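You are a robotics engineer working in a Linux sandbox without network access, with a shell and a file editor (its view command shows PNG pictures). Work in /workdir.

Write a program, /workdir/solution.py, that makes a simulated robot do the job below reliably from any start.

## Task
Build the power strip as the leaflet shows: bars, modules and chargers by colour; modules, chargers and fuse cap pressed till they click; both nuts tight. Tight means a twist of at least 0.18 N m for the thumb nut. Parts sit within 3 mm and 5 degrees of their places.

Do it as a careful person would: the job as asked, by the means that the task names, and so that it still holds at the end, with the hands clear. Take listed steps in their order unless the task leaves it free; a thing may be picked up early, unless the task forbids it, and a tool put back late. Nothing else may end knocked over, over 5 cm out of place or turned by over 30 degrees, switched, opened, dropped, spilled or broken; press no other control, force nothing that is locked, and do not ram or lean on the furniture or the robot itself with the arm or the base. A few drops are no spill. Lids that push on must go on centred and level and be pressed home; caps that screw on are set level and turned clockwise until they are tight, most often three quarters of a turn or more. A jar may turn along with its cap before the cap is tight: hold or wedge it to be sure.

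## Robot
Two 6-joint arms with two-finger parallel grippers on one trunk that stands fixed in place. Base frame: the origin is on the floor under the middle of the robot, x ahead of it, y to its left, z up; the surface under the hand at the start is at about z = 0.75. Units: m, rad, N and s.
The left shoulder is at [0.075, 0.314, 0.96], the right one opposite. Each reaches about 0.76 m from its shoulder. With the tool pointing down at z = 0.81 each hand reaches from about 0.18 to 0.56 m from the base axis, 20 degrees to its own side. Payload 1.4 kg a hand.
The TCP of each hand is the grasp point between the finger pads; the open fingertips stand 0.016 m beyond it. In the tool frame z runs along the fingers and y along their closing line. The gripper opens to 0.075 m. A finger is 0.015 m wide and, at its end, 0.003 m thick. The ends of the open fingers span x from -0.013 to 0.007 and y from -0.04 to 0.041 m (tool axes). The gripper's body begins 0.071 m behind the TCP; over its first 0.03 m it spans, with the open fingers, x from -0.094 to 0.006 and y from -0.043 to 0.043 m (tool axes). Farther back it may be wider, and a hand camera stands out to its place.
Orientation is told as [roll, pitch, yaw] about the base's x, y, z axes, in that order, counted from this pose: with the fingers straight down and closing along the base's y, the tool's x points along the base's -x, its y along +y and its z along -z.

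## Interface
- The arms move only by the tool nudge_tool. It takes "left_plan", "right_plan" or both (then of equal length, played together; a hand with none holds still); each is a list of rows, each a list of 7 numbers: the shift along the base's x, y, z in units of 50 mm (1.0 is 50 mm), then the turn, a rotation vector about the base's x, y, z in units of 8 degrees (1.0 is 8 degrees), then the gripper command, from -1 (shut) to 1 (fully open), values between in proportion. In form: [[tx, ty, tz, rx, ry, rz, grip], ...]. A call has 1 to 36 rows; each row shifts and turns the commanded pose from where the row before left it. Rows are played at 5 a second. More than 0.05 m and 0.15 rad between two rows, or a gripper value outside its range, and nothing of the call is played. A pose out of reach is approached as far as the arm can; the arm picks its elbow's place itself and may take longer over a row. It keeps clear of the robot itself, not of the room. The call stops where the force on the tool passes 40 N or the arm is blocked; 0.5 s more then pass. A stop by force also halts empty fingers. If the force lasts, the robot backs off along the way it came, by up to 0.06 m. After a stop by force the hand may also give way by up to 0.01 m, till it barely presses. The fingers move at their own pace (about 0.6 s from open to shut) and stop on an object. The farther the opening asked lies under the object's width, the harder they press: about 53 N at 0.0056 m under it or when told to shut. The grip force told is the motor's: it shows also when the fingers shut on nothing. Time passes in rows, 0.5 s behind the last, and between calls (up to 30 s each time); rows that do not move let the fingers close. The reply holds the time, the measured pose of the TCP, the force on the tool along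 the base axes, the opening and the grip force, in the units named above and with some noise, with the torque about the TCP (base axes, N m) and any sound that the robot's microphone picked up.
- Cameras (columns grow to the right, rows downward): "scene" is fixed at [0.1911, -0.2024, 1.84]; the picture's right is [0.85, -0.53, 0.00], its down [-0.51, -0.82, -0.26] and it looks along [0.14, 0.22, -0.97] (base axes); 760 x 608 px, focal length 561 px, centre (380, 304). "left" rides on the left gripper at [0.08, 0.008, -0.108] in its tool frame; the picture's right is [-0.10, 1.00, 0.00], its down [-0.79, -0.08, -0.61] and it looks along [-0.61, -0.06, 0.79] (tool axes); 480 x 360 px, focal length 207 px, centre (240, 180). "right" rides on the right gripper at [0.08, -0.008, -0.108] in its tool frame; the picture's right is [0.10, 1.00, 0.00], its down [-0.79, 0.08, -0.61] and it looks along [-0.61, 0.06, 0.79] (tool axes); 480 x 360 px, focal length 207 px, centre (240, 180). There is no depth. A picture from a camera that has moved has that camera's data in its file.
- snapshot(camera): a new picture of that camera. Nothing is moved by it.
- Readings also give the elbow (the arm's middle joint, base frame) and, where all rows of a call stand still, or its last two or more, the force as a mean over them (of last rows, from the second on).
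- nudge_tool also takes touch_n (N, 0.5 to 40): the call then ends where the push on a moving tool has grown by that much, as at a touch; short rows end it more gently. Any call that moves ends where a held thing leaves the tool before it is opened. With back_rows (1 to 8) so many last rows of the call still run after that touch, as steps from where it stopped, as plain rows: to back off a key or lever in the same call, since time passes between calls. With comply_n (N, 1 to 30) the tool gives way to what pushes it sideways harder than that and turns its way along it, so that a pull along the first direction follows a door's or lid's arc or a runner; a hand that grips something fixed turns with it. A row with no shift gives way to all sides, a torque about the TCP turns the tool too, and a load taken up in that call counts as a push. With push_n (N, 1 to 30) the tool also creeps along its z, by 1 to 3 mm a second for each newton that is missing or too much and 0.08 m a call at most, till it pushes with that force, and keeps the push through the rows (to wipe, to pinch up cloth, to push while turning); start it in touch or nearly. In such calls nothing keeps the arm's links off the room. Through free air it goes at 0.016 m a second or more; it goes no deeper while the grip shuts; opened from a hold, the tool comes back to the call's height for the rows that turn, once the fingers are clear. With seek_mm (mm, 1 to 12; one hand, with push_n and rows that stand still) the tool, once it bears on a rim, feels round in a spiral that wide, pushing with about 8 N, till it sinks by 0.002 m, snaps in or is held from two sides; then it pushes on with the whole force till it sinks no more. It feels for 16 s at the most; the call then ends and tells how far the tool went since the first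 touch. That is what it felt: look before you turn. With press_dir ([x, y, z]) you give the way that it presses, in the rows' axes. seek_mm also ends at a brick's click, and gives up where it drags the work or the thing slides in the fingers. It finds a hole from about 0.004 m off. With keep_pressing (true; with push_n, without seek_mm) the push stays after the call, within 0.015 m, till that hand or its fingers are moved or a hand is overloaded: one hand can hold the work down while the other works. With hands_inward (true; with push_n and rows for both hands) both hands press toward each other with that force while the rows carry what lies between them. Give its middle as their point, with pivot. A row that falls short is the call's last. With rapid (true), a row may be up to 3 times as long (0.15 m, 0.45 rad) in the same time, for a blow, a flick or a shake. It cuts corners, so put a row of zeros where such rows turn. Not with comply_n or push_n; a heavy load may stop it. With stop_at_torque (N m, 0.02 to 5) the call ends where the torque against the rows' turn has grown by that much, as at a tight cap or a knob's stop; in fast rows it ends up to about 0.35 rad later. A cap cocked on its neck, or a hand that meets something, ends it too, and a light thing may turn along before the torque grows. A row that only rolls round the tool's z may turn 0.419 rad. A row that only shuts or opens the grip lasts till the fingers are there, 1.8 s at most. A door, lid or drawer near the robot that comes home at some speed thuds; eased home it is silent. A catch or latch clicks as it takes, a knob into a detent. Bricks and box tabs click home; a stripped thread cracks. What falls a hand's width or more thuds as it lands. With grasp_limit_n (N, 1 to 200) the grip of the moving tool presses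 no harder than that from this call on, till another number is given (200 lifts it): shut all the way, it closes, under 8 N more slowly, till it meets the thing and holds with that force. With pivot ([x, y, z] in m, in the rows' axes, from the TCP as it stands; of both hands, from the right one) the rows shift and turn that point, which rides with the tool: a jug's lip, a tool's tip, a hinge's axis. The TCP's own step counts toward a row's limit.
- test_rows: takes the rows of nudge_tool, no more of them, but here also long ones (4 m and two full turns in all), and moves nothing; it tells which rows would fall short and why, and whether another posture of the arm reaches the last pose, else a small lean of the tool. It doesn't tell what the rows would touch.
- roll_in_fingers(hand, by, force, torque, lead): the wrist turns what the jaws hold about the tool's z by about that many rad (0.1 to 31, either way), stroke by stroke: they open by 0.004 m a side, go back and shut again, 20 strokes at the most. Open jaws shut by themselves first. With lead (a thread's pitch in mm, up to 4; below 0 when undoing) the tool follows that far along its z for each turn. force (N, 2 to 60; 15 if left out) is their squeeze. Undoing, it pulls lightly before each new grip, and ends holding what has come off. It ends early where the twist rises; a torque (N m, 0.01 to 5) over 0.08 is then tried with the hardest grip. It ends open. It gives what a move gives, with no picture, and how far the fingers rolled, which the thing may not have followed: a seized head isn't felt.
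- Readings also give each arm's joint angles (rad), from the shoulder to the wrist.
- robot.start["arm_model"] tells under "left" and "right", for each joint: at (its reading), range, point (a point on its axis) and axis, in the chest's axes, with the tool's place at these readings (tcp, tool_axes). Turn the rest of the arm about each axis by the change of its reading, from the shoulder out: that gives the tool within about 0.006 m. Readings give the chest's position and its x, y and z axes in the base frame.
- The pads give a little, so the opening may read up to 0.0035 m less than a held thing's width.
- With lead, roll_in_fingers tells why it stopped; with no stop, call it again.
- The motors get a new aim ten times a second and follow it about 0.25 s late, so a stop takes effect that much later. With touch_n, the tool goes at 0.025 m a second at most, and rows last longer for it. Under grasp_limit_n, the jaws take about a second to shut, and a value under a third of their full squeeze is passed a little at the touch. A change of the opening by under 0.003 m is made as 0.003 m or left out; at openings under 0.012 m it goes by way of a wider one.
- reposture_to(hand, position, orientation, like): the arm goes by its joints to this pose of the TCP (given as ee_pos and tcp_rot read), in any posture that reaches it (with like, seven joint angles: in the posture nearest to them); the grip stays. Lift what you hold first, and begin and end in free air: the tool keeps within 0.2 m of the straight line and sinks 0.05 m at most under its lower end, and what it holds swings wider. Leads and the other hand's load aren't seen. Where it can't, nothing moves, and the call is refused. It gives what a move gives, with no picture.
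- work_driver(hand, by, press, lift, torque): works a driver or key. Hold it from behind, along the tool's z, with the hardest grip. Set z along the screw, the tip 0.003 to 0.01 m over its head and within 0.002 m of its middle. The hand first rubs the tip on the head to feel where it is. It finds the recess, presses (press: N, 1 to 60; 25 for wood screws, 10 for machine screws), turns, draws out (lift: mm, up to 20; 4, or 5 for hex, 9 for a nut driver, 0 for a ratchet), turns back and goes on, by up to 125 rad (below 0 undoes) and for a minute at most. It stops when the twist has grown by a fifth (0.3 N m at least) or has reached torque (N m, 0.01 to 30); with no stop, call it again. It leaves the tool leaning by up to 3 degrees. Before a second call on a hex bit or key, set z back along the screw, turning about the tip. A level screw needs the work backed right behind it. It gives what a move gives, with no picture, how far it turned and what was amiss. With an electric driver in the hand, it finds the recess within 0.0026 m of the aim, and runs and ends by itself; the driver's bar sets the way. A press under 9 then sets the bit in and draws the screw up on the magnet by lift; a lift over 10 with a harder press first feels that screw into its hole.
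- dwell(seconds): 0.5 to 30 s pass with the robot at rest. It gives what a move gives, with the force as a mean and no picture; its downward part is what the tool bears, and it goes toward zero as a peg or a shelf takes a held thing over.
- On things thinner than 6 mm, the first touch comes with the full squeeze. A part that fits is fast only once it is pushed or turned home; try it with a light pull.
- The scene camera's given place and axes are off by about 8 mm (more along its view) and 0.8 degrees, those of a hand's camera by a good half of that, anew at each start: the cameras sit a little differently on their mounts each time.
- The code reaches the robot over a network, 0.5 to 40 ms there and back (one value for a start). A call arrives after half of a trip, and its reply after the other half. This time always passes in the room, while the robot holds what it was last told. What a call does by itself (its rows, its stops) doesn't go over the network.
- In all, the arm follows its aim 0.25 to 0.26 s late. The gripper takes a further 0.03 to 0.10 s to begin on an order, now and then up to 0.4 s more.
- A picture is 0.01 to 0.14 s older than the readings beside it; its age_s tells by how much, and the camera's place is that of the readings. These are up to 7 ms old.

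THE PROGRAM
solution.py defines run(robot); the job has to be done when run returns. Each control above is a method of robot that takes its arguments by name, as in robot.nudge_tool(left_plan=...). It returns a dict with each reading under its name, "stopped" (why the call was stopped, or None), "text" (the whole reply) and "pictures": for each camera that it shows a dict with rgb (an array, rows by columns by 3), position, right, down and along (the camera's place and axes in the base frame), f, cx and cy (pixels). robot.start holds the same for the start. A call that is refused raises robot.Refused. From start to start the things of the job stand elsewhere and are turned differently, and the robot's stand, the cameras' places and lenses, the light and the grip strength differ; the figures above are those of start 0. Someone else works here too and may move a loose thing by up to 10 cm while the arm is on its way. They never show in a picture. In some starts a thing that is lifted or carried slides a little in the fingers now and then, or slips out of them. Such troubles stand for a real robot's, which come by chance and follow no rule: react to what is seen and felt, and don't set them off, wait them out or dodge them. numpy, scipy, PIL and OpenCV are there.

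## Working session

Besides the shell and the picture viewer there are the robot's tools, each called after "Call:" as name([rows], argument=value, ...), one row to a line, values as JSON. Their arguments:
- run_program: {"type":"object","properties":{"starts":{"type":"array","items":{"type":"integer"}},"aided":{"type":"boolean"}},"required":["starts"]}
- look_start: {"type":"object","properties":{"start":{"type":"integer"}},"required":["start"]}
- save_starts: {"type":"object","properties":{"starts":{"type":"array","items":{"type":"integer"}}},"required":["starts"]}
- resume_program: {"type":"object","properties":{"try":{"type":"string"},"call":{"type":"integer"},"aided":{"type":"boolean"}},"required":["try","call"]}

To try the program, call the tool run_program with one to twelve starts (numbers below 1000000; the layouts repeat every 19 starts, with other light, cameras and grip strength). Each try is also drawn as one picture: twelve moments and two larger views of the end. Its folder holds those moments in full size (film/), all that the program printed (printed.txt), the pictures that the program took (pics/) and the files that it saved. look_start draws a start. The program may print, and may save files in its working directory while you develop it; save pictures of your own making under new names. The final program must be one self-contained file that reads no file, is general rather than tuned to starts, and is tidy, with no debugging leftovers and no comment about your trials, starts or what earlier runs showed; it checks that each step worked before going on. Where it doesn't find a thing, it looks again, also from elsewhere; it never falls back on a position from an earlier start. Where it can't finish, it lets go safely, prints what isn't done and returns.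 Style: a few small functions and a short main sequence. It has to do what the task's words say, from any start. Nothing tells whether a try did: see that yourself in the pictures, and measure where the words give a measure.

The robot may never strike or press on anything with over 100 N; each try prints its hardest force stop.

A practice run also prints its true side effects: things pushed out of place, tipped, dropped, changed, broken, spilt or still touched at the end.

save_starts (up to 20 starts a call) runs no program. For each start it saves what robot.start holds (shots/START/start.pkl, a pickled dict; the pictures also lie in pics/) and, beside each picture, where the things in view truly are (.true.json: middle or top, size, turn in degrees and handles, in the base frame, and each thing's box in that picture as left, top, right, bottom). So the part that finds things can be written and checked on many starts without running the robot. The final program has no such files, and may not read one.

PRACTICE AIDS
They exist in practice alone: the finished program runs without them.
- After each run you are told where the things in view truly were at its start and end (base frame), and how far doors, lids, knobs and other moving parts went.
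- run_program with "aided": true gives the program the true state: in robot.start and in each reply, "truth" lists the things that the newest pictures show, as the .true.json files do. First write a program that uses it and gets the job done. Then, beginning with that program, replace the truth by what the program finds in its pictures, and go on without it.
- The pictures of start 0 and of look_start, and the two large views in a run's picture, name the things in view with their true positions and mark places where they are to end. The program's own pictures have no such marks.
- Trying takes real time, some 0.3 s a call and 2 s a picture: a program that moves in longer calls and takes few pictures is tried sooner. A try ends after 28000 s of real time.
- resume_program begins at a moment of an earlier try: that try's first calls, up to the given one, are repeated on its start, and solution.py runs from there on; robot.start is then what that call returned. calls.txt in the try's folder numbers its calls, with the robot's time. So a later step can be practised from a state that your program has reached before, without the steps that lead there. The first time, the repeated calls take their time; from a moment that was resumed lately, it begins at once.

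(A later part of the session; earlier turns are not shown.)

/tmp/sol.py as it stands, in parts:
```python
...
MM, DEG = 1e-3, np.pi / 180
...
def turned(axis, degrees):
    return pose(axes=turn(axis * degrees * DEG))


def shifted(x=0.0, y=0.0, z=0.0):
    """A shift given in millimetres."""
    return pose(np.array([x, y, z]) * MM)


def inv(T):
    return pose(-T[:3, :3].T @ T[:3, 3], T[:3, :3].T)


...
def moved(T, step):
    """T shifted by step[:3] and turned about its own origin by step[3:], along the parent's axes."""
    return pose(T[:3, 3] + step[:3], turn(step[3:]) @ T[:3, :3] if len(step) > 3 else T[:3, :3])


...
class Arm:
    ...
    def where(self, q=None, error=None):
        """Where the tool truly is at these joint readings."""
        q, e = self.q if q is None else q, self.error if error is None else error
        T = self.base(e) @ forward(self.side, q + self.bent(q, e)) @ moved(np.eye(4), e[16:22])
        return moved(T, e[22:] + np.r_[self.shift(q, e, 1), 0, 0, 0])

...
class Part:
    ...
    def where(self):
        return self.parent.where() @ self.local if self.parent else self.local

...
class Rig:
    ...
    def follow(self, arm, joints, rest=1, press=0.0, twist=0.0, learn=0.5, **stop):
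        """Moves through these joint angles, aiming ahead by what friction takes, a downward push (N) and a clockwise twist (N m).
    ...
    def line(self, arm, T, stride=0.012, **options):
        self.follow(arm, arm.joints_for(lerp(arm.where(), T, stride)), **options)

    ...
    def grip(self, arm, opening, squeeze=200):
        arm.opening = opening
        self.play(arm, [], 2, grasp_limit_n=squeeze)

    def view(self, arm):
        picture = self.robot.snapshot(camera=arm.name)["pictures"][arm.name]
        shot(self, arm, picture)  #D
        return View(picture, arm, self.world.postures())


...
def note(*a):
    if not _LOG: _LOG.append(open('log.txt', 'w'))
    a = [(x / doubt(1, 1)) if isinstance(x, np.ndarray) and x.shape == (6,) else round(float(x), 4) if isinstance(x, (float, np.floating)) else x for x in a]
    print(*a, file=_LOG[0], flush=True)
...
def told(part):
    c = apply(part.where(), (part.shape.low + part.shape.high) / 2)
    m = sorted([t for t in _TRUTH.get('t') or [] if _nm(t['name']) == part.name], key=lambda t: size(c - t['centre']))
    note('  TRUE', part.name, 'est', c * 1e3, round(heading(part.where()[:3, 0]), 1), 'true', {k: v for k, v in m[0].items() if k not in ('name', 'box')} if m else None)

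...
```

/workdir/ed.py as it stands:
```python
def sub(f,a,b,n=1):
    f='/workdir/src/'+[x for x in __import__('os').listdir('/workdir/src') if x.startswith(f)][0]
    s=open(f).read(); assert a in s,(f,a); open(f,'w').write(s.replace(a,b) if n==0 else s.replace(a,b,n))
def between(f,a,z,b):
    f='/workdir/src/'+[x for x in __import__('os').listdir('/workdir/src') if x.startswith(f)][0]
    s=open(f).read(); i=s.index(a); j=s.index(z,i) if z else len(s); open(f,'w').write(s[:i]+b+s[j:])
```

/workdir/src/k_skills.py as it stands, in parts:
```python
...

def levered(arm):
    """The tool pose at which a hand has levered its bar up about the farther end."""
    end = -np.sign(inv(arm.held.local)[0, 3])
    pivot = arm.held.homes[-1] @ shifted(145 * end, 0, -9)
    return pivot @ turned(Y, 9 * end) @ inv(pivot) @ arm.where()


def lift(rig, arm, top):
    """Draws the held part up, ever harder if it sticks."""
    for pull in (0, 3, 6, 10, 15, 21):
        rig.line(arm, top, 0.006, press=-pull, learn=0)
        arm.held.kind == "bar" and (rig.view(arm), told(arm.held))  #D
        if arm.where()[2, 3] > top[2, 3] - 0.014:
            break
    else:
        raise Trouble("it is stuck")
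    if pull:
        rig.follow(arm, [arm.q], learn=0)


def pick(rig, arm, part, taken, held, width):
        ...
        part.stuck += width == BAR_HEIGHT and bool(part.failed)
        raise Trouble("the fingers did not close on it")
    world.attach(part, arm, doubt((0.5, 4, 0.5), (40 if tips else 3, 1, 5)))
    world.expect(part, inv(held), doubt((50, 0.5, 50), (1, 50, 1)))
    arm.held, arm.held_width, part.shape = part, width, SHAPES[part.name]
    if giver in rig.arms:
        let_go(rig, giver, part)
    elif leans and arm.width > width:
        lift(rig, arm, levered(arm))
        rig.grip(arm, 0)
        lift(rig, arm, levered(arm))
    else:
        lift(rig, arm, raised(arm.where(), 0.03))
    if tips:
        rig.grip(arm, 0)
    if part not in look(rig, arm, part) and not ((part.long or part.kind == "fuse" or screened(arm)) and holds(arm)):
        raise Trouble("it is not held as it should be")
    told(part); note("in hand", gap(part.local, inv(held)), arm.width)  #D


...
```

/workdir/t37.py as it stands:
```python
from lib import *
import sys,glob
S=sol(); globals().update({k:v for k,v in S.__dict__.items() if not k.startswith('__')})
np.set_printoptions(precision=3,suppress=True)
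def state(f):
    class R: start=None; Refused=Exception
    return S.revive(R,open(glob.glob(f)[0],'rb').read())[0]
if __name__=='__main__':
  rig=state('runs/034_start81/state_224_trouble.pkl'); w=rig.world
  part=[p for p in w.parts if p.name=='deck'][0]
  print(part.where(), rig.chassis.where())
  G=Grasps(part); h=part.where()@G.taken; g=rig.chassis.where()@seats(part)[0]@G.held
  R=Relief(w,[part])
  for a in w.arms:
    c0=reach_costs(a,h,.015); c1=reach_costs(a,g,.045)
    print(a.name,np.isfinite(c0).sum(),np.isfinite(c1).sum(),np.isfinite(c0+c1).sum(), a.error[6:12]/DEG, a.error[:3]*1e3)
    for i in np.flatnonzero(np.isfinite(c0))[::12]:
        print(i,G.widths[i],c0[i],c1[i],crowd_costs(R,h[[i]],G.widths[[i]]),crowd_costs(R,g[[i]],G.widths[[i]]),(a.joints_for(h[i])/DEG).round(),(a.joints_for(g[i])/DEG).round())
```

```bash
cd /workdir && cat src/g_motion.py src/i_plan.py src/y_job.py src/z_main.py src/z_final.py src/dbg.py exp/m_pick.py exp/m_bg.py gl
```

```text
# ---------------------------------------------------------------- moving

# The upward force (N) beyond which a hand surely bears on something.
BEARING = 5


class Trouble(Exception):
    """A step did not work."""


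def lerp(start, end, stride, swing=6 * DEG):
    """Poses along the straight way, without its start."""
    step = gap(end, start)
    count = int(max(1, np.ceil(size(step[:3]) / stride), np.ceil(size(step[3:]) / swing)))
    return [moved(start, step * (k + 1) / count) for k in range(count)]


class Rig:
    """The robot together with what is known of its surroundings."""

    def __init__(self, robot):
        self.robot, self.world = robot, World(robot.start)
        self.arms, self.chassis, self.blank = self.world.arms, self.world.add("chassis"), self.world.saved()
        self.heard, self.kit, self.spots = "", [], []

    def other(self, arm):
        return self.arms[arm.side > 0]

    def send(self, arm, steps, **options):
        grip = float(np.clip(2 * arm.opening / OPEN - 1, -1, 1))
        rows = [[*map(float, (step / doubt(50, 8)).round(5)), grip] for step in steps]
        try:
            reply = self.robot.nudge_tool(**{arm.name + "_plan": rows}, **options)
        except self.robot.Refused as refusal:
            arm.aim = arm.felt_aim()
            raise Trouble(f"a move was refused: {refusal}")
        self.world.read(reply)
        self.heard += reply["text"]
        return reply

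    def play(self, arm, aims, rest=1, **options):
        """Sends the arm's aim through these poses, then rests for some rows. Gives why it stopped early, if it did."""
        steps = [gap(b, a) for a, b in zip([arm.aim] + aims, aims)] + [np.zeros(6)] * rest
        arm.aim = ([arm.aim] + aims)[-1]
        for first in range(0, len(steps), 36):
            reply = self.send(arm, steps[first:first + 36], **options)
            if reply["stopped"] or "out of reach" in reply["text"]:
                self.send(arm, [np.zeros(6)] * 2)
                arm.aim, arm.trim = arm.felt_aim(), np.zeros(6)
                break
        played(arm, steps, options, reply)  #D
        other = self.other(arm)
        if "meet the other arm" in reply["text"] and not other.held:
            self.line(other, moved(other.where(), Y * other.side * 0.03))
        return reply["stopped"]

    def follow(self, arm, joints, rest=1, press=0.0, twist=0.0, learn=0.5, **stop):
        """Moves through these joint angles, aiming ahead by what friction takes, a downward push (N) and a clockwise twist (N m).

        Tells whether it was stopped, which is only to be expected while it pushes."""
        aims, way, strain = [arm.aim], 0, arm.strain(np.r_[-press * Z, -twist * Z])
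        for before, q in zip([arm.q, *joints], joints):
            way = np.clip(way + (q - before) / (0.5 * FRICTION), -1, 1)
            aims += lerp(aims[-1], moved(forward(arm.side, q + way * FRICTION + strain), arm.trim), 0.012 if press else 0.049, 0.149)
        stopped = self.play(arm, aims[1:], rest, **stop)
        if stopped and press <= 0:
            raise Trouble("the arm was stopped")
        if arm.force[2] < BEARING:
            arm.trim = np.clip(arm.trim + learn * gap(forward(arm.side, joints[-1]), arm.reading), -doubt(20, 5), doubt(20, 5))
        return bool(stopped)

    def line(self, arm, T, stride=0.012, **options):
        self.follow(arm, arm.joints_for(lerp(arm.where(), T, stride)), **options)

    def ease(self, arm):
        """Takes back the push of a hand that bears on something, and tells whether it did."""
        bears = arm.force[2] > BEARING
        if bears:
            self.follow(arm, [arm.q], learn=0)
        return bears

    def reach(self, arm, T, tolerance=0.8 * MM):
        """Moves straight to a pose, and corrects what is left."""
        for allowed in tolerance * np.array([1, 1, 1, 1.3, 1.7, 2.5]):
            if size(gap(T, arm.where()) * [1, 1, 0.5, 0.05, 0.05, 0.05]) < allowed:
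                return
            self.line(arm, T)
            note("  miss", gap(arm.where(), T))  #D
            if self.ease(arm) and size(gap(T, arm.where())[:3]) > tolerance:
                break
        raise Trouble("the hand cannot get there")

    def swing(self, arm, T, rest=1):
        """Moves by the joints."""
        goal = arm.joints_for(T)
        count = int(np.abs((goal - arm.q) * [2, 2, 2, 1.3, 1.3, 1]).max() / 0.12) + 1
        self.follow(arm, np.linspace(arm.q, goal, count + 1)[1:], rest)

    def grip(self, arm, opening, squeeze=200):
        arm.opening = opening
        self.play(arm, [], 2, grasp_limit_n=squeeze)

    def view(self, arm):
        picture = self.robot.snapshot(camera=arm.name)["pictures"][arm.name]
        shot(self, arm, picture)  #D
        return View(picture, arm, self.world.postures())


# ---------------------------------------------------------------- planning

def box_points(low, high, spacing):
    points = np.stack(np.meshgrid(*[np.linspace(a, b, int((b - a) / spacing) + 2) for a, b in zip(low, high)]), -1)
    return points[((points == low) | (points == high)).any(-1)] * MM


def finger_points():
    rows = [[z] + [np.interp(z, FINGER_LEVELS[:, 0], column) for column in FINGER_LEVELS.T[1:]] for z in np.arange(16, -66, -4.5)]
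    return np.array([(x, side * y, z) for z, far, close, *faces in rows for y in faces for side in ENDS
                     for x in np.linspace(far, close, int((close - far) / 6) + 2)]) * MM


# The robot's chest, with as much of the space under it as a hand rises when it lifts a part.
CHEST_LOW, CHEST_HIGH = np.array([(-0.163, -0.45, 0.78), (0.163, 0.45, 0.88)])
SIGHT_LINE = np.linspace((80, 0, -108), (0, 0, 16), 16) * MM
FINGER_POINTS = finger_points()
BULK_POINTS = np.vstack([box_points((-94, -46, -101), (6, 46, -69), 13), box_points((-80, -36, -210), (-8, 36, -101), 25),
                         box_points((-94, -43, -66), (-80, 43, -54), 15),
                         apply(shifted(80, 0, -108) @ turned(Y, -37.6), box_points((-22, -31, -30), (7, 31, 2), 13))])


def fingers_at(opening):
    return FINGER_POINTS + np.sign(FINGER_POINTS) * Y * opening / 2


def body_room(places):
    """How far these points stay from the robot's chest and shoulders."""
    return min(np.maximum(CHEST_LOW - places, places - CHEST_HIGH).max(1).min(), size(np.abs(places[:, :2]) - (0.06, 0.3)).min() - 0.055)


def overhang(places):
    """How far these points have to move ahead to be well in front of the robot's chest."""
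    return ((CHEST_HIGH[0] + 0.025 - places[..., 0]) * (np.abs(places) < CHEST_HIGH + 0.02).all(-1)).max(-1)


class Relief:
    """The heights of all known things over the table, in cells of a millimetre."""

    def __init__(self, world, without=()):
        heights = np.full((900, 1500), TABLE, np.float32)
        solids = [apply(part.where(), solid) for part in world.parts if part not in without for solid in part.shape.solids]
        solids += [apply(part.homes[0], STAND) for part in world.parts if part.fitted and part.kind in ("deck", "plate")]
        for solid in sorted(solids, key=lambda solid: solid[:, 2].max()):
            cv2.fillConvexPoly(heights, cv2.convexHull(self.cells(solid)[:, ::-1].copy()), solid[:, 2].max())
        self.heights = {0: heights}

    def cells(self, points):
        return np.clip((points[..., :2] - GRID[0, 0]) / MM + 0.5, 0, [899, 1499]).astype(np.int32)

    def room(self, poses, points, margin):
        """How high the points stay, at each pose, over whatever lies within the margin (mm) of them."""
        if margin not in self.heights:
            self.heights[margin] = cv2.dilate(self.heights[0], cv2.getStructuringElement(cv2.MORPH_ELLIPSE, (2 * margin + 1,) * 2))
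        if len(poses) > 500:
            return np.concatenate([self.room(half, points, margin) for half in np.array_split(poses, 2)])
        places = apply_each(poses, points)
        cells = self.cells(places)
        return (places[..., 2] - self.heights[margin][cells[..., 0], cells[..., 1]]).min(1)


# How each kind is gripped: the closing line as a turn of the part's y, the width, the middle of the pads and a cost.
HOLDS = {
    "bar": [(np.eye(4), 3, (0, 0, z), cost) for z, cost in ((3, 0), (5, 1), (7, 2.5))]
    + [(turned(X, -90), 18, (0, y, 0), cost) for y, cost in ((3, -0.9), (5.5, -0.5), (7.5, 0.5), (8.5, 1.5), (9.5, 2.5))],
    "deck": [(np.eye(4), 56, (0, 0, z), cost) for z, cost in ((2, 0), (5, 1))]
    + [(turned(Z, 90), 5, (0, y, z), 2 * z - 22 + abs(y) / 20) for y in (-10, 0, 10) for z in (14, 15.5)],
    "plate": [(np.eye(4), 58, (0, 0, z), cost) for z, cost in ((2, 0), (5, 1), (9, 20))]
    + [(turned(Z, 90), 8.7, (0, 0, z), cost) for z, cost in ((4, 3), (7, 12), (9, 20))],
    "module": [(turned(Z, yaw), 40, (0, 0, z), cost) for yaw in (0, 90) for z, cost in ((22, 0), (25, 1))],
    "block": [(turned(Z, yaw), width, (0, 0, z), cost) for yaw, width in ((0, 56), (90, 34)) for z, cost in ((13, 0), (16, 0.5))],
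    "nut": [(turned(Z, 11.25 * k), (28.6, 28, 26.4, 28)[k % 4], (0, 0, z), cost + (3, 4, 0, 4)[k % 4])
            for k in range(16) for z, cost in ((12, 0), (15, 0.5), (19, 3))],
    "fuse": [(turned(Z, yaw), 6.3, (0, 0, 29), 0) for yaw in range(0, 180, 20)] + [(np.eye(4), 6.3, (-x, 0, 31), x) for x in (6, 7, 8)],
    "cap": [(turned(Z, yaw), 20.3, (0, 0, z), cost) for yaw in range(0, 180, 15) for z, cost in ((16, 0), (21, 1))],
    "charger": [(turned(Z, yaw), width, (x, 0, z), abs(z - 28) / 8 + abs(x) / 4) for yaw, width in ((0, 33), (90, 22))
                for z in (10, 19, 28, 37) for x in ((0,) if yaw else (-8, -4, 0, 4, 8))]
    + [(turned(X, 90), 44, (x, 0, 22), 4) for x in (-13, 13)]}
# The holds for parts that have to be turned upright; the last of each kind only serves to free a wedged part.
FALLEN_HOLDS = {
    "module": [(turned(Z, yaw), 44, (0, 0, z), cost) for yaw in (0, 90) for z, cost in ((8, 0), (4, 1))] + [(turned(X, 90), 30, (0, 0, 15), 0)],
    "block": [(turned(Z, yaw), width, (0, 0, 10), 0) for yaw, width in ((0, 56), (90, 34))] + [(turned(X, 90), 20, (0, 0, 10), 0)],
    "nut": [(turned(Z, yaw), 26.4, (0, 0, z), 0) for yaw in np.arange(22.5, 180, 45) for z in (5, 11)] + [(turned(X, 90), 17, (0, 0, 8.5), 0)],
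    "cap": [(turned(Z, yaw), 20.3, (0, 0, z), 0) for yaw in range(0, 180, 10) for z in (9, 15)] + [(turned(X, 90), 24, (0, 0, 12), 0)]}
PAD, BAR_HEIGHT = shifted(0, 0, 8), 18 * MM
# How much wider than a part the fingers may open, each with the room (mm) that they then need.
GAPES = ((14 * MM, 4), (9 * MM, 2), (5 * MM, 1))


class Grasps:
    """All ways to hold a part: the tool's pose in its frame, the width between the fingers, and a cost.

    A bar taken with the hand leaning sideways tips to lie flat between the pads, so it is then held otherwise than taken."""

    def __init__(self, part, alongs=None):
        alongs = alongs or {"bar": range(-64, 65, 32), "plate": (-50, 0, 50)}.get(part.kind, (0,))
        rolls = {"bar": range(-10, 11) if part.tipped() else range(-42, 43, 3), "deck": range(-9, 10, 3), "plate": (-6, 0, 6)}.get(part.kind, (0,))
        pitches = range(-42, 43, 6) if part.long else range(-175, 181, 5) if part.kind == "charger" or tilt(part.where()) > 35 else range(-42, 61, 3)
        shorts = {"nut": (0, 5), "cap": (0, 5), "module": (0, -10)}.get(part.kind, (0,))
        holds = (FALLEN_HOLDS if part.fallen() else HOLDS)[part.kind]
        hands, rows = np.array([turned(Y, -pitch) @ DOWN @ inv(PAD) for pitch in pitches]), []
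        for (line, width, middle, cost), along, flip, roll, short in product(holds, alongs, (0, 180), rolls, shorts):
            pads = shifted(along) @ shifted(*middle) @ line @ turned(Z, flip) @ shifted(-short)
            pinch = shifted(z=(1 - middle[2]) / 2 * (width == 3))
            taken = pads @ pinch @ turned(X, roll) @ inv(pinch) @ hands
            cost += abs(along) * (1 + cost) / 25 + 1.5 * abs(short) + abs(roll) * (3 if width == 18 else 0.5)
            rows += zip(taken, pads @ hands if width == 3 else taken, repeat(width * MM), cost + np.abs(pitches) * (width == 18))
        self.taken, self.held, self.widths, self.costs = map(np.array, zip(*rows))


def raised(poses, height):
    poses = np.array(poses)
    poses[..., 2, 3] += height
    return poses


def reach_costs(arm, hands, lift=0.045, spare=False):
    """The cost of working at each of these tool poses; infinite beyond the arm's reach. Spare reach lets a hand follow a bar that swings."""
    q, above = arm.joints_for(hands), arm.joints_for(raised(hands, lift))
    room = np.minimum(joint_room(q), joint_room(above))
    lean, stretch = np.arccos(np.clip(-hands[..., 2, 2], -1, 1)), np.maximum(45 * DEG - q[..., 2], 0)
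    cost = (lean / (30 * DEG)) ** 2 + 2 * np.maximum(1 - room / (20 * DEG), 0) ** 2 + 0.1 * q[..., 5] ** 2 + (stretch / (6 * DEG)) ** 2
    cost += spare * np.interp(q[..., 2], [45 * DEG, 60 * DEG], [1.5, 0])
    return np.where((room > 2 * DEG) & (lean < 62 * DEG) & (q[..., 0] * arm.side > -1.15) & (q[..., 1] > 0), cost, np.inf)


def crowd_costs(relief, hands, widths):
    """The cost of the open hand's nearness to other things; infinite where it would touch them."""
    costs = np.interp(relief.room(hands, BULK_POINTS, 7), [0, 5 * MM, 18 * MM], [18, 3, 0], np.inf)
    for width in np.unique(widths):
        chosen = np.flatnonzero((widths == width) & np.isfinite(costs))
        costs[chosen] += np.select([relief.room(hands[chosen], fingers_at(width + gape), margin) > 0.7 * MM for gape, margin in GAPES],
                                   [0, 0.5, 2], np.inf)
        for index in chosen[hands[chosen, 0, 3] < 0.35]:
            room = body_room(apply(hands[index], np.vstack([fingers_at(width + 0.014), BULK_POINTS])))
            costs[index] += np.interp(room, [2 * MM, 14 * MM, 28 * MM], [40, 8, 0], np.inf) + 100 * overhang(apply(hands[index], SIGHT_LINE))
    return costs


def hand_costs(arms, relief, hands, width, lift=0.0):
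    """For each arm, the cost of having the hand at each of these poses."""
    costs = np.array([reach_costs(arm, hands, lift) for arm in arms])
    open_ = np.isfinite(costs).any(0)
    costs[:, open_] += crowd_costs(relief, hands[open_], np.full(open_.sum(), width))
    return costs


def cheapest_way(world, part, grasps, goals, stops):
    """The cheapest chain of carries from where a part lies to a goal, by way of the stops.

    Gives its first carry: the arm, the grasp, and the number of the goal or stop at which it ends."""
    places, relief = np.array([part.where(), *goals, *stops]), Relief(world, [part])
    holds = [grasps.taken] + [grasps.held] * (len(places) - 1)
    needs = [(1, 0.015)] + [(2, 0.045, part.kind == "bar" and not part.tipped())] * len(goals) + [(1, 0.03)] * len(stops)
    costs = np.array([[weight * reach_costs(arm, place @ hold, *need) + (np.inf if arm.held else grasps.costs / 2) for arm in world.arms]
                      for place, hold, (weight, *need) in zip(places, holds, needs)], np.float32)
    costs[0] += 5 * sum(size((places[0] @ grasps.taken - failed)[:, :3, :3]).max(1) < 0.25 for failed in part.failed)
    checked = set()
    while True:
        reached, carries = np.r_[0, np.full(len(places) - 1, np.inf)], {0: []}
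        for _ in range(3):
            taken = reached[:, None, None] + costs
            total = (taken.min(0) + costs).reshape(len(places), -1) + 3 * (1 + len(part.homes))
            for end in np.flatnonzero(total.min(1) < reached):
                arm, grasp = divmod(total[end].argmin(), len(grasps.held))
                start = taken[:, arm, grasp].argmin()
                reached[end], carries[end] = total[end].min(), carries[start] + [(arm, grasp, end)]
        goal = 1 + reached[1:1 + len(goals)].argmin()
        if goal not in carries:
            if part.parent not in world.arms:
                part.stuck += 1
                world.forget(part)
            raise Trouble("no hand can bring it to its place")
        fresh = {0, *[end for _, _, end in carries[goal]]} - checked
        if not fresh:
            arm, grasp, end = carries[goal][0]
            note("way", part.name, reached[goal], [(int(a), int(g), int(e)) for a, g, e in carries[goal]], len(goals), len(checked))  #D
            return world.arms[arm], (grasps.taken[grasp], grasps.held[grasp], grasps.widths[grasp]), end - 1
        for index in fresh:
            open_ = np.flatnonzero(np.isfinite(costs[index]).any(0))
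            costs[index][:, open_] += crowd_costs(relief, places[index] @ holds[index][open_], grasps.widths[open_])
        checked |= fresh


def route(world, arm, T):
    """Readings along the lowest way to a tool pose that passes clear over everything, and in front of the robot's chest."""
    relief, goal = Relief(world, [arm.held]), arm.joints_for(T)
    load = [apply(arm.held.local, arm.held.shape.points[::5])] if arm.held else []
    points = np.vstack([fingers_at(max(arm.width, arm.opening))[::3], BULK_POINTS, *load])
    count = int(np.abs((goal - arm.q) * [2, 2, 2, 1.3, 1.3, 1]).max() / (0.08 if arm.held else 0.12)) + 1
    level = np.array([arm.where(q) for q in np.linspace(arm.q, goal, count + 1)])
    level[:, 0, 3] += overhang(apply_each(level, points))
    needed = np.maximum((0.035 if arm.held and arm.held.long else 0.018) - relief.room(level, points, 18), 0)
    lifts = np.minimum(np.maximum.accumulate(needed), np.maximum.accumulate(needed[::-1])[::-1])
    poses = np.array([arm.where(), level[0], *raised(level, lifts), level[-1], arm.where(goal)])
    joints = arm.joints_for(poses[1:][np.abs(np.diff(poses, axis=0)).max((1, 2)) > 2 * MM][:-1])
    joints[:, 3:] = np.clip(joints, JOINT_LOW + 0.02, JOINT_HIGH - 0.02)[:, 3:]
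    note("route", arm.name, count, lifts.max(), relief.room(np.array([arm.where(q) for q in [*joints, goal]]), points, 4).min())  #D
    return [*joints, goal]


# ---------------------------------------------------------------- the job

ATTEMPTS = 8


def leaflet_steps(rig):
    """Each part with its places, in the leaflet's order; parts of one kind go from left to right."""
    leftward, steps = np.sign(rig.chassis.where()[1, 0]), []
    for kind in FITS:
        parts = sorted([part for part in rig.kit if part.kind == kind], key=lambda part: -part.where()[1, 3] * (kind != "bar"))
        ends = (leftward, -leftward) if kind in ("block", "nut") else repeat(0)
        steps += sorted(zip(parts, map(seats, parts, ends)), key=lambda step: -leftward * step[1][0][0, 3])
    return steps


def install(rig, part, places):
    """Does what is still to be done for one part: find it, fetch it, fit it and, if it is a nut, tighten it."""
    if part not in rig.world.parts:
        find_again(rig, part)
    if part.stuck > 1:
        part.stuck = 1
        drag(rig, part)
    if not (part.fitted and size(offset(rig, part, part.seat)[:2]) < 5 * MM):
        if part.parent not in rig.arms:
            part.seat = fetch(rig, part, places)
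        fit(rig, part.parent, part, part.seat)
    if part.kind == "nut":
        tighten(rig, part)


def install_next(rig, steps):
    """Does the next step. A part that no hand could take waits till the others of its kind are out of its way."""
    steps.sort(key=lambda step: (list(FITS).index(step[0].kind), step[0].stuck > 0))
    part, places = steps[0]
    part.failed or note("===== install", part.name)  #D
    try:
        install(rig, part, places)
    except Trouble as trouble:
        part.failed.append(part.taken)
        raise Trouble(f"{part.name}: {trouble}")
    steps.pop(0)
    keep(part.name, rig)  #D


def attempt(rig, step, *details):
    """Tries a step till it has worked, and tells whether it did."""
    for _ in range(ATTEMPTS):
        try:
            free_hands(rig)
            step(rig, *details)
            return True
        except Trouble as trouble:
            print(trouble)
            note("TROUBLE", trouble); keep("trouble", rig)  #D
    return False


def withdraw(rig):
    free_hands(rig, for_good=True)
    for arm in sorted(rig.arms, key=lambda arm: -arm.where()[2, 3]):
        park(rig, arm)


def run(robot):
    robot = Spy(robot)
    try:
        if _STATE: rig, = revive(robot, _STATE)
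        else:
            rig = Rig(robot); assert attempt(rig, take_stock); rig.steps = leaflet_steps(rig); keep('stock', rig); note('MISSING', [p.name for p in rig.kit if p not in rig.world.parts])
        while rig.steps and attempt(rig, install_next, rig.steps): pass
        attempt(rig, withdraw)
        print('left', len(rig.steps), rig.steps[:1] and rig.steps[0][0].name)
    except Exception as e:
        import traceback; note(traceback.format_exc()); print('EXC', repr(e)[:200])
def run(robot):
    rig = Rig(robot)
    steps = leaflet_steps(rig) if attempt(rig, take_stock) else []
    if steps and all(attempt(rig, install_next, steps) for _ in range(len(steps))):
        print("The power strip is built.")
    else:
        print("Not done:", ", ".join(part.name for part, _ in steps) or "the whole power strip")
    if not attempt(rig, withdraw):
        print("Not done: the hands are not clear")
import pickle, copy
_LOG = []
_TW = []
_SHOTS = []
np.set_printoptions(precision=1, suppress=True, linewidth=200)
def note(*a):
    if not _LOG: _LOG.append(open('log.txt', 'w'))
    a = [(x / doubt(1, 1)) if isinstance(x, np.ndarray) and x.shape == (6,) else round(float(x), 4) if isinstance(x, (float, np.floating)) else x for x in a]
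    print(*a, file=_LOG[0], flush=True)
_CALLS = [0]
_TRUTH = {}
class Spy:
    def __init__(s, r): s.r = r; s.start = r.start; s.Refused = r.Refused
    def __getattr__(s, n):
        def f(**k):
            _CALLS[0] += 1
            r = getattr(s.r, n)(**k)
            if 'truth' in r: _TRUTH['t'] = r['truth']
            return r
        return f
def played(arm, rows, options, reply):
    extra = [l for l in reply['text'].split('\n') if not l.startswith(('left_', 'right_', 'chest', 'clock', 'left joints', 'right joints'))]
    note('#%d' % _CALLS[0], reply['clock'], arm.name[0], len(rows), options or '', 'at', arm.where()[:3, 3] * 1e3, 'lag', gap(arm.aim, arm.reading)[:3] * 1e3, 'F', arm.force, 'w', arm.width * 1e3, *(['felt', gap(arm.felt_aim(), arm.aim)] if size(gap(arm.felt_aim(), arm.aim)[:3]) > 0.009 else []), *extra)
def shot(rig, arm, picture):
    w = rig.world
    _SHOTS.append(dict(call=_CALLS[0], arm=arm.name, pic={**picture, 'rgb': cv2.imencode('.png', picture['rgb'])[1]}, truth=_TRUTH.get('t'), cov=w.cov.astype(np.float64),
        arms=[{k: copy.copy(v) if k != 'held' else (w.parts.index(v) if v else None) for k, v in a.__dict__.items()} for a in w.arms],
        parts=[dict(name=p.name, local=p.local.copy(), slot=p.slot, parent=None if p.parent is None else (w.arms + w.parts).index(p.parent)) for p in w.parts]))
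    note('#%d' % _CALLS[0], 'shot', len(_SHOTS) - 1, arm.name)
    with open('shots.pkl', 'ab') as f: pickle.dump(_SHOTS[-1], f)
    _SHOTS[-1] = None


import io, base64
class _P(pickle.Pickler):
    def persistent_id(s, o):
        if isinstance(o, type) and globals().get(o.__name__) is o and o.__module__ == World.__module__: return ('g', o.__name__)
        if o is SHADED_BAR: return ('g', 'SHADED_BAR')
        if o is FALLEN_FUSE: return ('g', 'FALLEN_FUSE')
        if isinstance(o, Shape): return ('s', [k for k, v in SHAPES.items() if v is o][0])
        if isinstance(o, Spy): return ('r', 0)
def keep(name, *state):
    with open('state_%d_%s.pkl' % (_CALLS[0], name.replace(' ', '_')), 'wb') as f: _P(f).dump((_CALLS[0], state))
    import resource; note('KEEP', _CALLS[0], name, 'RSS', resource.getrusage(resource.RUSAGE_SELF).ru_maxrss // 1024, 'cpu', round(time.process_time()))
def revive(robot, data):
    class U(pickle.Unpickler):
        def persistent_load(s, p): return globals()[p[1]] if p[0] == 'g' else SHAPES[p[1]] if p[0] == 's' else robot
    _CALLS[0], state = U(io.BytesIO(data)).load()
    return state
_NM = {'strip chassis': 'chassis', 'module deck': 'deck', 'fuse module': 'black module', 'lamp module': 'grey module', 'usb module': 'green module', 'cartridge fuse': 'fuse'}
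def _nm(n): return _NM.get(n, n.replace(' bus', '').replace(' socket', '').replace(' test', ''))
def told(part):
    c = apply(part.where(), (part.shape.low + part.shape.high) / 2)
    m = sorted([t for t in _TRUTH.get('t') or [] if _nm(t['name']) == part.name], key=lambda t: size(c - t['centre']))
    note('  TRUE', part.name, 'est', c * 1e3, round(heading(part.where()[:3, 0]), 1), 'true', {k: v for k, v in m[0].items() if k not in ('name', 'box')} if m else None)

_DROP = {}
def inject(rig, arm, part, T):
    rng = _DROP.get('rng')
    if not rng or part.kind not in _DROP['kinds'] or part.failed or rng.random() > _DROP['p']: return
    park(rig, rig.other(arm)); joints = route(rig.world, arm, T)
    k = int(rng.integers(5, 10))
    aims = [arm.aim]
    for q in joints[:k + 2]: aims += lerp(aims[-1], moved(forward(arm.side, q), arm.trim), 0.049, 0.149)
    steps = [gap(b, a) for a, b in zip(aims, aims[1:])]
    if len(steps) > 30: rig.send(arm, steps[:-30][:36]); steps = steps[-30:]
    rows = [[*map(float, s / doubt(50, 8)), -1.0 if i < len(steps) - 3 else float(min(2 * (arm.held_width + 0.006) / OPEN - 1, 1))] for i, s in enumerate(steps)]
    rig.world.read(rig.robot.nudge_tool(**{arm.name + '_plan': rows})); arm.aim = aims[-1]
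    rig.grip(arm, 0)
    note('DROP', part.name, k, len(joints), part.where()[:3, 3] * 1e3, 'on chassis', (inv(rig.chassis.where()) @ part.where())[:3, 3] * 1e3, arm.width)
    rig.robot.snapshot(camera='scene'); told(part); rig.view(arm); told(part)
    raise Trouble('dropped')
def run(robot):
    robot = Spy(robot)
    try:
        rig = Rig(robot); assert attempt(rig, take_stock); rig.steps = leaflet_steps(rig)
        rig.steps = [s for s in rig.steps if s[0].name == 'green bar']; keep('stock', rig)
        part, places = rig.steps[0]; seat = fetch(rig, part, places); arm = part.parent
        travel(rig, arm, holding_at(rig, part, seat, Z * 0.045)); rig.view(arm); told(part)
    except Exception as e:
        import traceback; note(traceback.format_exc()); print('EXC', repr(e)[:200])
    __import__('sys').stdout.flush(); __import__('sys').tracebacklimit = 0; raise SystemError('experiment')
def run(robot):
    robot = Spy(robot)
    try:
        rig = Rig(robot); assert attempt(rig, take_stock); rig.steps = leaflet_steps(rig)
        rig.steps = rig.steps[:2]; keep('stock', rig)
        print([s[0].name for s in rig.steps], attempt(rig, install_next, rig.steps), attempt(rig, install_next, rig.steps))
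    except Exception as e:
        import traceback; note(traceback.format_exc()); print('EXC', repr(e)[:200])
    __import__('sys').stdout.flush(); __import__('sys').tracebacklimit = 0; raise SystemError('experiment')
#!/bin/bash
for d in runs/$1*; do echo == $d; grep -A${2:-24} -m${3:-1} "'grasp_limit_n': 6" $d/log.txt | grep -v -E "shot|^see|KEEP|route|^  File|^    |Traceback" | sed -E "s/'size': \[[^]]*\], //; s/'centre': //; s/ +/ /g; s/\[ /[/g; s/'grasp_limit_n'/G/; s/ felt.*\]//; s/'foot_top_z': //" | cut -c1-130; done
```

```bash
cd /workdir && ls runs | tail -40; cat t87.py; ./gl 060 14 | cut -c1-220 | head -70
```

```text
054_start227
054_start228
054_start229
055_start127
055_start129
055_start150
055_start191
055_start204
055_start208
055_start214
055_start218
055_start220
055_start226
056_start1
057_start153
057_start191
057_start195
057_start20
057_start210
057_start214
057_start229
057_start24
057_start39
057_start43
058_start153
058_start191
058_start195
058_start208
058_start214
058_start24
058_start43
059_start153
059_start195
059_start214
059_start24
059_start43
060_start195
060_start214
060_start24
060_start43
from t37 import *
for f in ('runs/057_start195/state_92*','runs/057_start24/state_120*','runs/057_start191/state_*_brown_bar.pkl'):
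    rig=state(f); w=rig.world; arm=w.arms[0]
    part=[p for p in w.parts if p.name=='green bar'][0]; print(f,part.where()[:3,3],arm.error[6:12]/DEG)
    G=Grasps(part); h=part.where()@G.taken
    pad=(G.held@PAD)[:,:3,3]*1e3
    q=arm.joints_for(h); roll=np.array([size(gap(a,b)[3:]) for a,b in zip(G.taken,G.held)])/DEG
    hw=part.where()@G.held; pitch=np.arcsin(hw[:,2,0])/DEG
    ok=(G.widths<.004)&(abs(pad[:,2]-3)<.1)&(joint_room(q)>2*DEG)&(h[:,0,2]>0)
    qg=np.array([arm.joints_for(rig.chassis.where()@s@G.held) for s in seats(part)[::2]]); eg=np.nanmax(np.where(joint_room(qg)>0,qg[...,2],0),0)/DEG
    for al in (0,32,64):
      for p in range(-42,43,12):
       for sg in (1,-1):
        m=ok&(abs(pad[:,0]*np.sign(part.where()[1,0])-al)<1)&(abs(pitch-p)<1)&(roll<31)&(q[:,5]*sg>0)
        if m.any(): print(al,p,sg,' '.join('r%d:e%d'%(round(r),e) for r,e in sorted(zip(roll[m],q[m,2]/DEG))),'goal e%d'%eg[m][0],'w%d'%(q[m,5][0]/DEG))
== runs/060_start195
#57 125.4 l 2 {G: 6} at [673.2 182.4 770.4] lag [-6. 0.8 -19.8] F [-3.3 1.2 3.9] w 6.9
#59 127.1 l 7 at [675.6 177.2 804.9] lag [-0.9 0.3 -1.5] F [-0.4 -0.2 0.2] w 0.0 stopped in row 7 (left hand): the held thing left
== runs/060_start214
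#58 126.9 l 2 {G: 6} at [674.9 183.4 770.1] lag [-5.6 1.1 -19. ] F [-1.6 1. 4.5] w 6.5
#60 129.4 l 7 at [675.9 180.1 806.7] lag [0.2 -0. 0.3] F [-0.3 0. -0. ] w 0.0 stopped in row 7 (left hand): the held thing left th
== runs/060_start24
#59 128.5 l 2 {G: 6} at [675.1 181.5 770.9] lag [-6.7 0.5 -20.5] F [-1.6 1.2 4. ] w 6.3
#61 130.5 l 7 at [674.8 178.2 805.5] lag [-0.8 0.1 -1.3] F [-0.4 -0.1 0.2] w 0.0 stopped in row 7 (left hand): the held thing left
== runs/060_start43
#60 128.9 l 2 {G: 6} at [674.3 185.8 769.5] lag [-3.6 -1.2 -17.9] F [-1.4 1.4 4.1] w 6.8
#62 131.1 l 7 at [674.2 181.4 805.2] lag [-1.6 0.3 -2.6] F [0.6 0. 0.4] w 0.0 stopped in row 7 (left hand): the held thing left th
```

```bash
cd /workdir && export OMP_NUM_THREADS=1 && ./gl 059 6 | cut -c1-200; python3 - <<'E'
from ed import *
between('k','def levered(arm):','def lift(', '''def lever_out(rig, arm):
    """Levers a bar that is wedged in its rack up about its farther end, bit by bit, so that the soft grip can follow."""
    end, start = -np.sign(inv(arm.held.local)[0, 3]), arm.where()
    pivot = arm.held.homes[-1] @ shifted(145 * end, 0, -9)
    for angle in (0, 1, 2, 3, 4, 5, 6, 8, 10, 12, 14, 16, 18):
        rig.line(arm, moved(pivot @ turned(Y, angle * end) @ inv(pivot) @ start, X * 2 * max(arm.width - arm.held_width, 0)), 0.002, learn=0)
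        rig.view(arm); told(arm.held); note(angle, np.arcsin(arm.where()[2, 1]) / DEG)  #D


''')
sub('k','''        lift(rig, arm, levered(arm))
        rig.grip(arm, 0)
        lift(rig, arm, levered(arm))
''','''        lever_out(rig, arm)
''')
E
grep -n "def lever_out" -A14 src/k_skills.py; python3 build.py exp/m_pick.py
```

```text
== runs/059_start153
#57 124.1 l 2 {G: 6} at [673.7 238.7 771.5] lag [-6.3 0.6 -17.6] F [0.1 0.7 4.2] w 4.7
#58 127.0 l 12 at [663.1 227.1 825.6] lag [3.1 -2.3 5.4] F [1.3 0.7 -1.1] w 2.9
 TRUE green bar est [670.9 162.1 795.2] 93.6 true {[0.669, 0.159, 0.796], 'yaw': -88.0, 'tilt': 24, [0.753, 0.839]}
#60 128.0 l 2 {G: 200} at [663.2 227.8 826.9] lag [4.4 -2.5 6.2] F [1.2 0.1 -0.9] w 2.1
== runs/059_start195
#57 124.4 l 2 {G: 6} at [673.6 181.4 770.3] lag [-5.7 1.2 -19.7] F [-2.3 1. 4. ] w 6.9
#59 126.6 l 12 at [675.3 174.1 803. ] lag [0.3 -0.2 0.6] F [0.1 0.1 -0.1] w 0.0 stopped in row 7 (left hand): the held thing left 
== runs/059_start214
#56 123.5 l 2 {G: 6} at [674.9 184. 770.2] lag [-6.7 0.2 -20.3] F [-3.4 1. 4.6] w 5.5
#58 126.2 l 12 at [675.2 172.5 820.5] lag [0.7 -0.1 1.2] F [0. 0. -0.2] w 0.0 stopped in row 9 (left hand): the held thing left th
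== runs/059_start24
#58 127.8 l 2 {G: 6} at [676. 183.5 770.3] lag [-4.8 2.8 -18.5] F [-3. 0.8 4.2] w 5.7
#60 130.3 l 12 at [675.2 176.2 811. ] lag [0.6 0.1 1.1] F [-1. -0. -0.2] w 0.0 stopped in row 8 (left hand): the held thing left t
== runs/059_start43
#57 125.2 l 2 {G: 6} at [673.5 182.9 769.7] lag [-3.2 1.1 -18.9] F [-4.7 0.9 3.4] w 6.8
#59 128.0 l 12 at [675.1 174.7 820.3] lag [-0. 0.2 -0.1] F [0.3 -0.2 0. ] w 0.0 stopped in row 10 (left hand): the held thing left
161:def lever_out(rig, arm):
162-    """Levers a bar that is wedged in its rack up about its farther end, bit by bit, so that the soft grip can follow."""
163-    end, start = -np.sign(inv(arm.held.local)[0, 3]), arm.where()
164-    pivot = arm.held.homes[-1] @ shifted(145 * end, 0, -9)
165-    for angle in (0, 1, 2, 3, 4, 5, 6, 8, 10, 12, 14, 16, 18):
166-        rig.line(arm, moved(pivot @ turned(Y, angle * end) @ inv(pivot) @ start, X * 2 * max(arm.width - arm.held_width, 0)), 0.002, learn=0)
167-        rig.view(arm); told(arm.held); note(angle, np.arcsin(arm.where()[2, 1]) / DEG)  #D
168-
169-
170-def lift(rig, arm, top):
171-    """Draws the held part up, ever harder if it sticks."""
172-    for pull in (0, 3, 6, 10, 15, 21):
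173-        rig.line(arm, top, 0.006, press=-pull, learn=0)
174-        arm.held.kind == "bar" and (rig.view(arm), told(arm.held))  #D
175-        if arm.where()[2, 3] > top[2, 3] - 0.014:
```

Call:
run_program(starts=[195,214,24,43], aided=true)

```text
start 195: the program crashed; ended at 161 s after 89 calls; force stops 0; side effects: rail bar green is still touched; picture: runs/061_start195/film.png
truly, at the start (base frame, m): strip chassis middle [0.538, -0.079, 0.784], turned -87.0 degrees; brown bus bar middle [0.646, 0.112, 0.761], turned -87.0 degrees; green bus bar middle [0.679, 0.114, 0.761], turned -87.0 degrees; blue bus bar middle [0.613, 0.11, 0.761], turned -87.0 degrees; module deck middle [0.673, -0.248, 0.766], turned -88.0 degrees; face plate middle [0.423, -0.085, 0.764], turned -87.0 degrees; end block middle [0.402, -0.357, 0.76], turned -92.0 degrees; end block middle [0.398, -0.433, 0.76], turned 42.0 degrees; cartridge fuse middle [0.548, 0.257, 0.769], turned -87.0 degrees; fuse module middle [0.496, 0.29, 0.766], turned -111.0 degrees; lamp module middle [0.473, 0.183, 0.765], turned -71.0 degrees; white socket module middle [0.397, 0.284, 0.764], turned 43.0 degrees; red socket module middle [0.547, 0.161, 0.764], turned 5.0 degrees; blue socket module middle [0.397, 0.194, 0.764], turned -111.0 degrees; usb module middle [0.4, 0.362, 0.764], turned -99.0 degrees; thumb nut middle [0.663, -0.521, 0.758], turned 106.0 degrees
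truly, at the end (base frame, m): strip chassis middle [0.538, -0.079, 0.784], turned -87.0 degrees; brown bus bar middle [0.646, 0.112, 0.761], turned -87.0 degrees; green bus bar middle [0.532, -0.079, 0.801], turned -87.0 degrees; blue bus bar middle [0.613, 0.11, 0.761], turned -87.0 degrees; module deck middle [0.673, -0.248, 0.766], turned -88.0 degrees; face plate middle [0.423, -0.085, 0.764], turned -87.0 degrees; end block middle [0.402, -0.357, 0.76], turned -92.0 degrees; end block middle [0.398, -0.433, 0.76], turned 42.0 degrees; fuse module middle [0.496, 0.29, 0.766], turned -111.0 degrees; lamp module middle [0.473, 0.183, 0.765], turned -71.0 degrees; white socket module middle [0.397, 0.284, 0.764], turned 43.0 degrees; red socket module middle [0.547, 0.161, 0.764], turned 5.0 degrees; blue socket module middle [0.397, 0.194, 0.764], turned -111.0 degrees; thumb nut middle [0.663, -0.521, 0.758], turned 106.0 degrees; thumb nut middle [0.438, -0.555, 0.758], turned 76.0 degrees; fuse cap middle [0.745, 0.221, 0.762], turned 174.0 degrees
SystemError: experiment

start 214: the program crashed; ended at 162 s after 89 calls; force stops 0; side effects: rail bar green is still touched; picture: runs/061_start214/film.png
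truly, at the start (base frame, m): strip chassis middle [0.538, -0.079, 0.784], turned -87.0 degrees; brown bus bar middle [0.646, 0.112, 0.761], turned -87.0 degrees; green bus bar middle [0.679, 0.114, 0.761], turned -87.0 degrees; blue bus bar middle [0.613, 0.11, 0.761], turned -87.0 degrees; module deck middle [0.673, -0.248, 0.766], turned -88.0 degrees; face plate middle [0.423, -0.085, 0.764], turned -87.0 degrees; end block middle [0.402, -0.357, 0.76], turned -92.0 degrees; end block middle [0.398, -0.433, 0.76], turned 42.0 degrees; fuse module middle [0.496, 0.29, 0.766], turned -111.0 degrees; lamp module middle [0.473, 0.183, 0.765], turned -71.0 degrees; white socket module middle [0.397, 0.284, 0.764], turned 43.0 degrees; red socket module middle [0.547, 0.161, 0.764], turned 5.0 degrees; blue socket module middle [0.397, 0.194, 0.764], turned -111.0 degrees; usb module middle [0.4, 0.362, 0.764], turned -99.0 degrees; thumb nut middle [0.663, -0.521, 0.758], turned 106.0 degrees; thumb nut middle [0.438, -0.555, 0.758], turned 76.0 degrees
truly, at the end (base frame, m): strip chassis middle [0.538, -0.079, 0.784], turned -87.0 degrees; brown bus bar middle [0.646, 0.112, 0.761], turned -87.0 degrees; green bus bar middle [0.535, -0.076, 0.799], turned -87.0 degrees; blue bus bar middle [0.613, 0.11, 0.761], turned -87.0 degrees; module deck middle [0.673, -0.248, 0.766], turned -88.0 degrees; face plate middle [0.423, -0.085, 0.764], turned -87.0 degrees; end block middle [0.402, -0.357, 0.76], turned -92.0 degrees; end block middle [0.398, -0.433, 0.76], turned 42.0 degrees; lamp module middle [0.473, 0.183, 0.765], turned -71.0 degrees; white socket module middle [0.397, 0.284, 0.764], turned 43.0 degrees; red socket module middle [0.547, 0.161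, 0.764], turned 5.0 degrees; blue socket module middle [0.397, 0.194, 0.764], turned -111.0 degrees; thumb nut middle [0.663, -0.521, 0.758], turned 106.0 degrees; thumb nut middle [0.438, -0.555, 0.758], turned 76.0 degrees; fuse cap middle [0.745, 0.221, 0.762], turned 174.0 degrees; white test charger middle [0.47, -0.443, 0.761], turned 18.0 degrees
SystemError: experiment

start 24: the program crashed; ended at 161 s after 90 calls; force stops 0; side effects: rail bar green is still touched; picture: runs/061_start24/film.png
truly, at the start (base frame, m): strip chassis middle [0.538, -0.079, 0.784], turned -87.0 degrees; brown bus bar middle [0.646, 0.112, 0.761], turned -87.0 degrees; green bus bar middle [0.679, 0.114, 0.761], turned -87.0 degrees; blue bus bar middle [0.613, 0.11, 0.761], turned -87.0 degrees; module deck middle [0.673, -0.248, 0.766], turned -88.0 degrees; face plate middle [0.423, -0.085, 0.764], turned -87.0 degrees; end block middle [0.402, -0.357, 0.76], turned -92.0 degrees; end block middle [0.398, -0.433, 0.76], turned 42.0 degrees; fuse module middle [0.496, 0.29, 0.766], turned -111.0 degrees; lamp module middle [0.473, 0.183, 0.765], turned -71.0 degrees; white socket module middle [0.397, 0.284, 0.764], turned 43.0 degrees; red socket module middle [0.547, 0.161, 0.764], turned 5.0 degrees; blue socket module middle [0.397, 0.194, 0.764], turned -111.0 degrees; usb module middle [0.4, 0.362, 0.764], turned -99.0 degrees; thumb nut middle [0.663, -0.521, 0.758], turned 106.0 degrees; thumb nut middle [0.438, -0.555, 0.758], turned 76.0 degrees
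truly, at the end (base frame, m): strip chassis middle [0.538, -0.079, 0.784], turned -87.0 degrees; brown bus bar middle [0.646, 0.112, 0.761], turned -87.0 degrees; green bus bar middle [0.534, -0.077, 0.809], turned -87.0 degrees; blue bus bar middle [0.613, 0.11, 0.761], turned -87.0 degrees; module deck middle [0.673, -0.248, 0.766], turned -88.0 degrees; face plate middle [0.423, -0.085, 0.764], turned -87.0 degrees; end block middle [0.402, -0.357, 0.76], turned -92.0 degrees; end block middle [0.398, -0.433, 0.76], turned 42.0 degrees; lamp module middle [0.473, 0.183, 0.765], turned -71.0 degrees; white socket module middle [0.397, 0.284, 0.764], turned 43.0 degrees; red socket module middle [0.547, 0.161, 0.764], turned 5.0 degrees; blue socket module middle [0.397, 0.194, 0.764], turned -111.0 degrees; thumb nut middle [0.663, -0.521, 0.758], turned 106.0 degrees; thumb nut middle [0.438, -0.555, 0.758], turned 76.0 degrees; fuse cap middle [0.745, 0.221, 0.762], turned 174.0 degrees; white test charger middle [0.47, -0.443, 0.761], turned 18.0 degrees
SystemError: experiment

start 43: the program crashed; ended at 160 s after 87 calls; force stops 0; side effects: rail bar green is still touched; picture: runs/061_start43/film.png
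truly, at the start (base frame, m): strip chassis middle [0.538, -0.079, 0.784], turned -87.0 degrees; brown bus bar middle [0.646, 0.112, 0.761], turned -87.0 degrees; green bus bar middle [0.679, 0.114, 0.761], turned -87.0 degrees; blue bus bar middle [0.613, 0.11, 0.761], turned -87.0 degrees; module deck middle [0.673, -0.248, 0.766], turned -88.0 degrees; face plate middle [0.423, -0.085, 0.764], turned -87.0 degrees; end block middle [0.402, -0.357, 0.76], turned -92.0 degrees; end block middle [0.398, -0.433, 0.76], turned 42.0 degrees; cartridge fuse middle [0.548, 0.257, 0.769], turned -87.0 degrees; fuse module middle [0.496, 0.29, 0.766], turned -111.0 degrees; lamp module middle [0.473, 0.183, 0.765], turned -71.0 degrees; white socket module middle [0.397, 0.284, 0.764], turned 43.0 degrees; red socket module middle [0.547, 0.161, 0.764], turned 5.0 degrees; blue socket module middle [0.397, 0.194, 0.764], turned -111.0 degrees; usb module middle [0.4, 0.362, 0.764], turned -99.0 degrees; thumb nut middle [0.663, -0.521, 0.758], turned 106.0 degrees
truly, at the end (base frame, m): strip chassis middle [0.538, -0.079, 0.784], turned -87.0 degrees; brown bus bar middle [0.646, 0.112, 0.761], turned -87.0 degrees; green bus bar middle [0.531, -0.079, 0.797], turned -87.0 degrees; blue bus bar middle [0.613, 0.11, 0.761], turned -87.0 degrees; module deck middle [0.673, -0.248, 0.766], turned -88.0 degrees; face plate middle [0.423, -0.085, 0.764], turned -87.0 degrees; end block middle [0.402, -0.357, 0.76], turned -92.0 degrees; end block middle [0.398, -0.433, 0.76], turned 42.0 degrees; fuse module middle [0.496, 0.29, 0.766], turned -111.0 degrees; lamp module middle [0.473, 0.183, 0.765], turned -71.0 degrees; white socket module middle [0.397, 0.284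, 0.764], turned 43.0 degrees; red socket module middle [0.547, 0.161, 0.764], turned 5.0 degrees; blue socket module middle [0.397, 0.194, 0.764], turned -111.0 degrees; thumb nut middle [0.663, -0.521, 0.758], turned 106.0 degrees; thumb nut middle [0.438, -0.555, 0.758], turned 76.0 degrees; fuse cap middle [0.745, 0.221, 0.762], turned 174.0 degrees
SystemError: experiment
```

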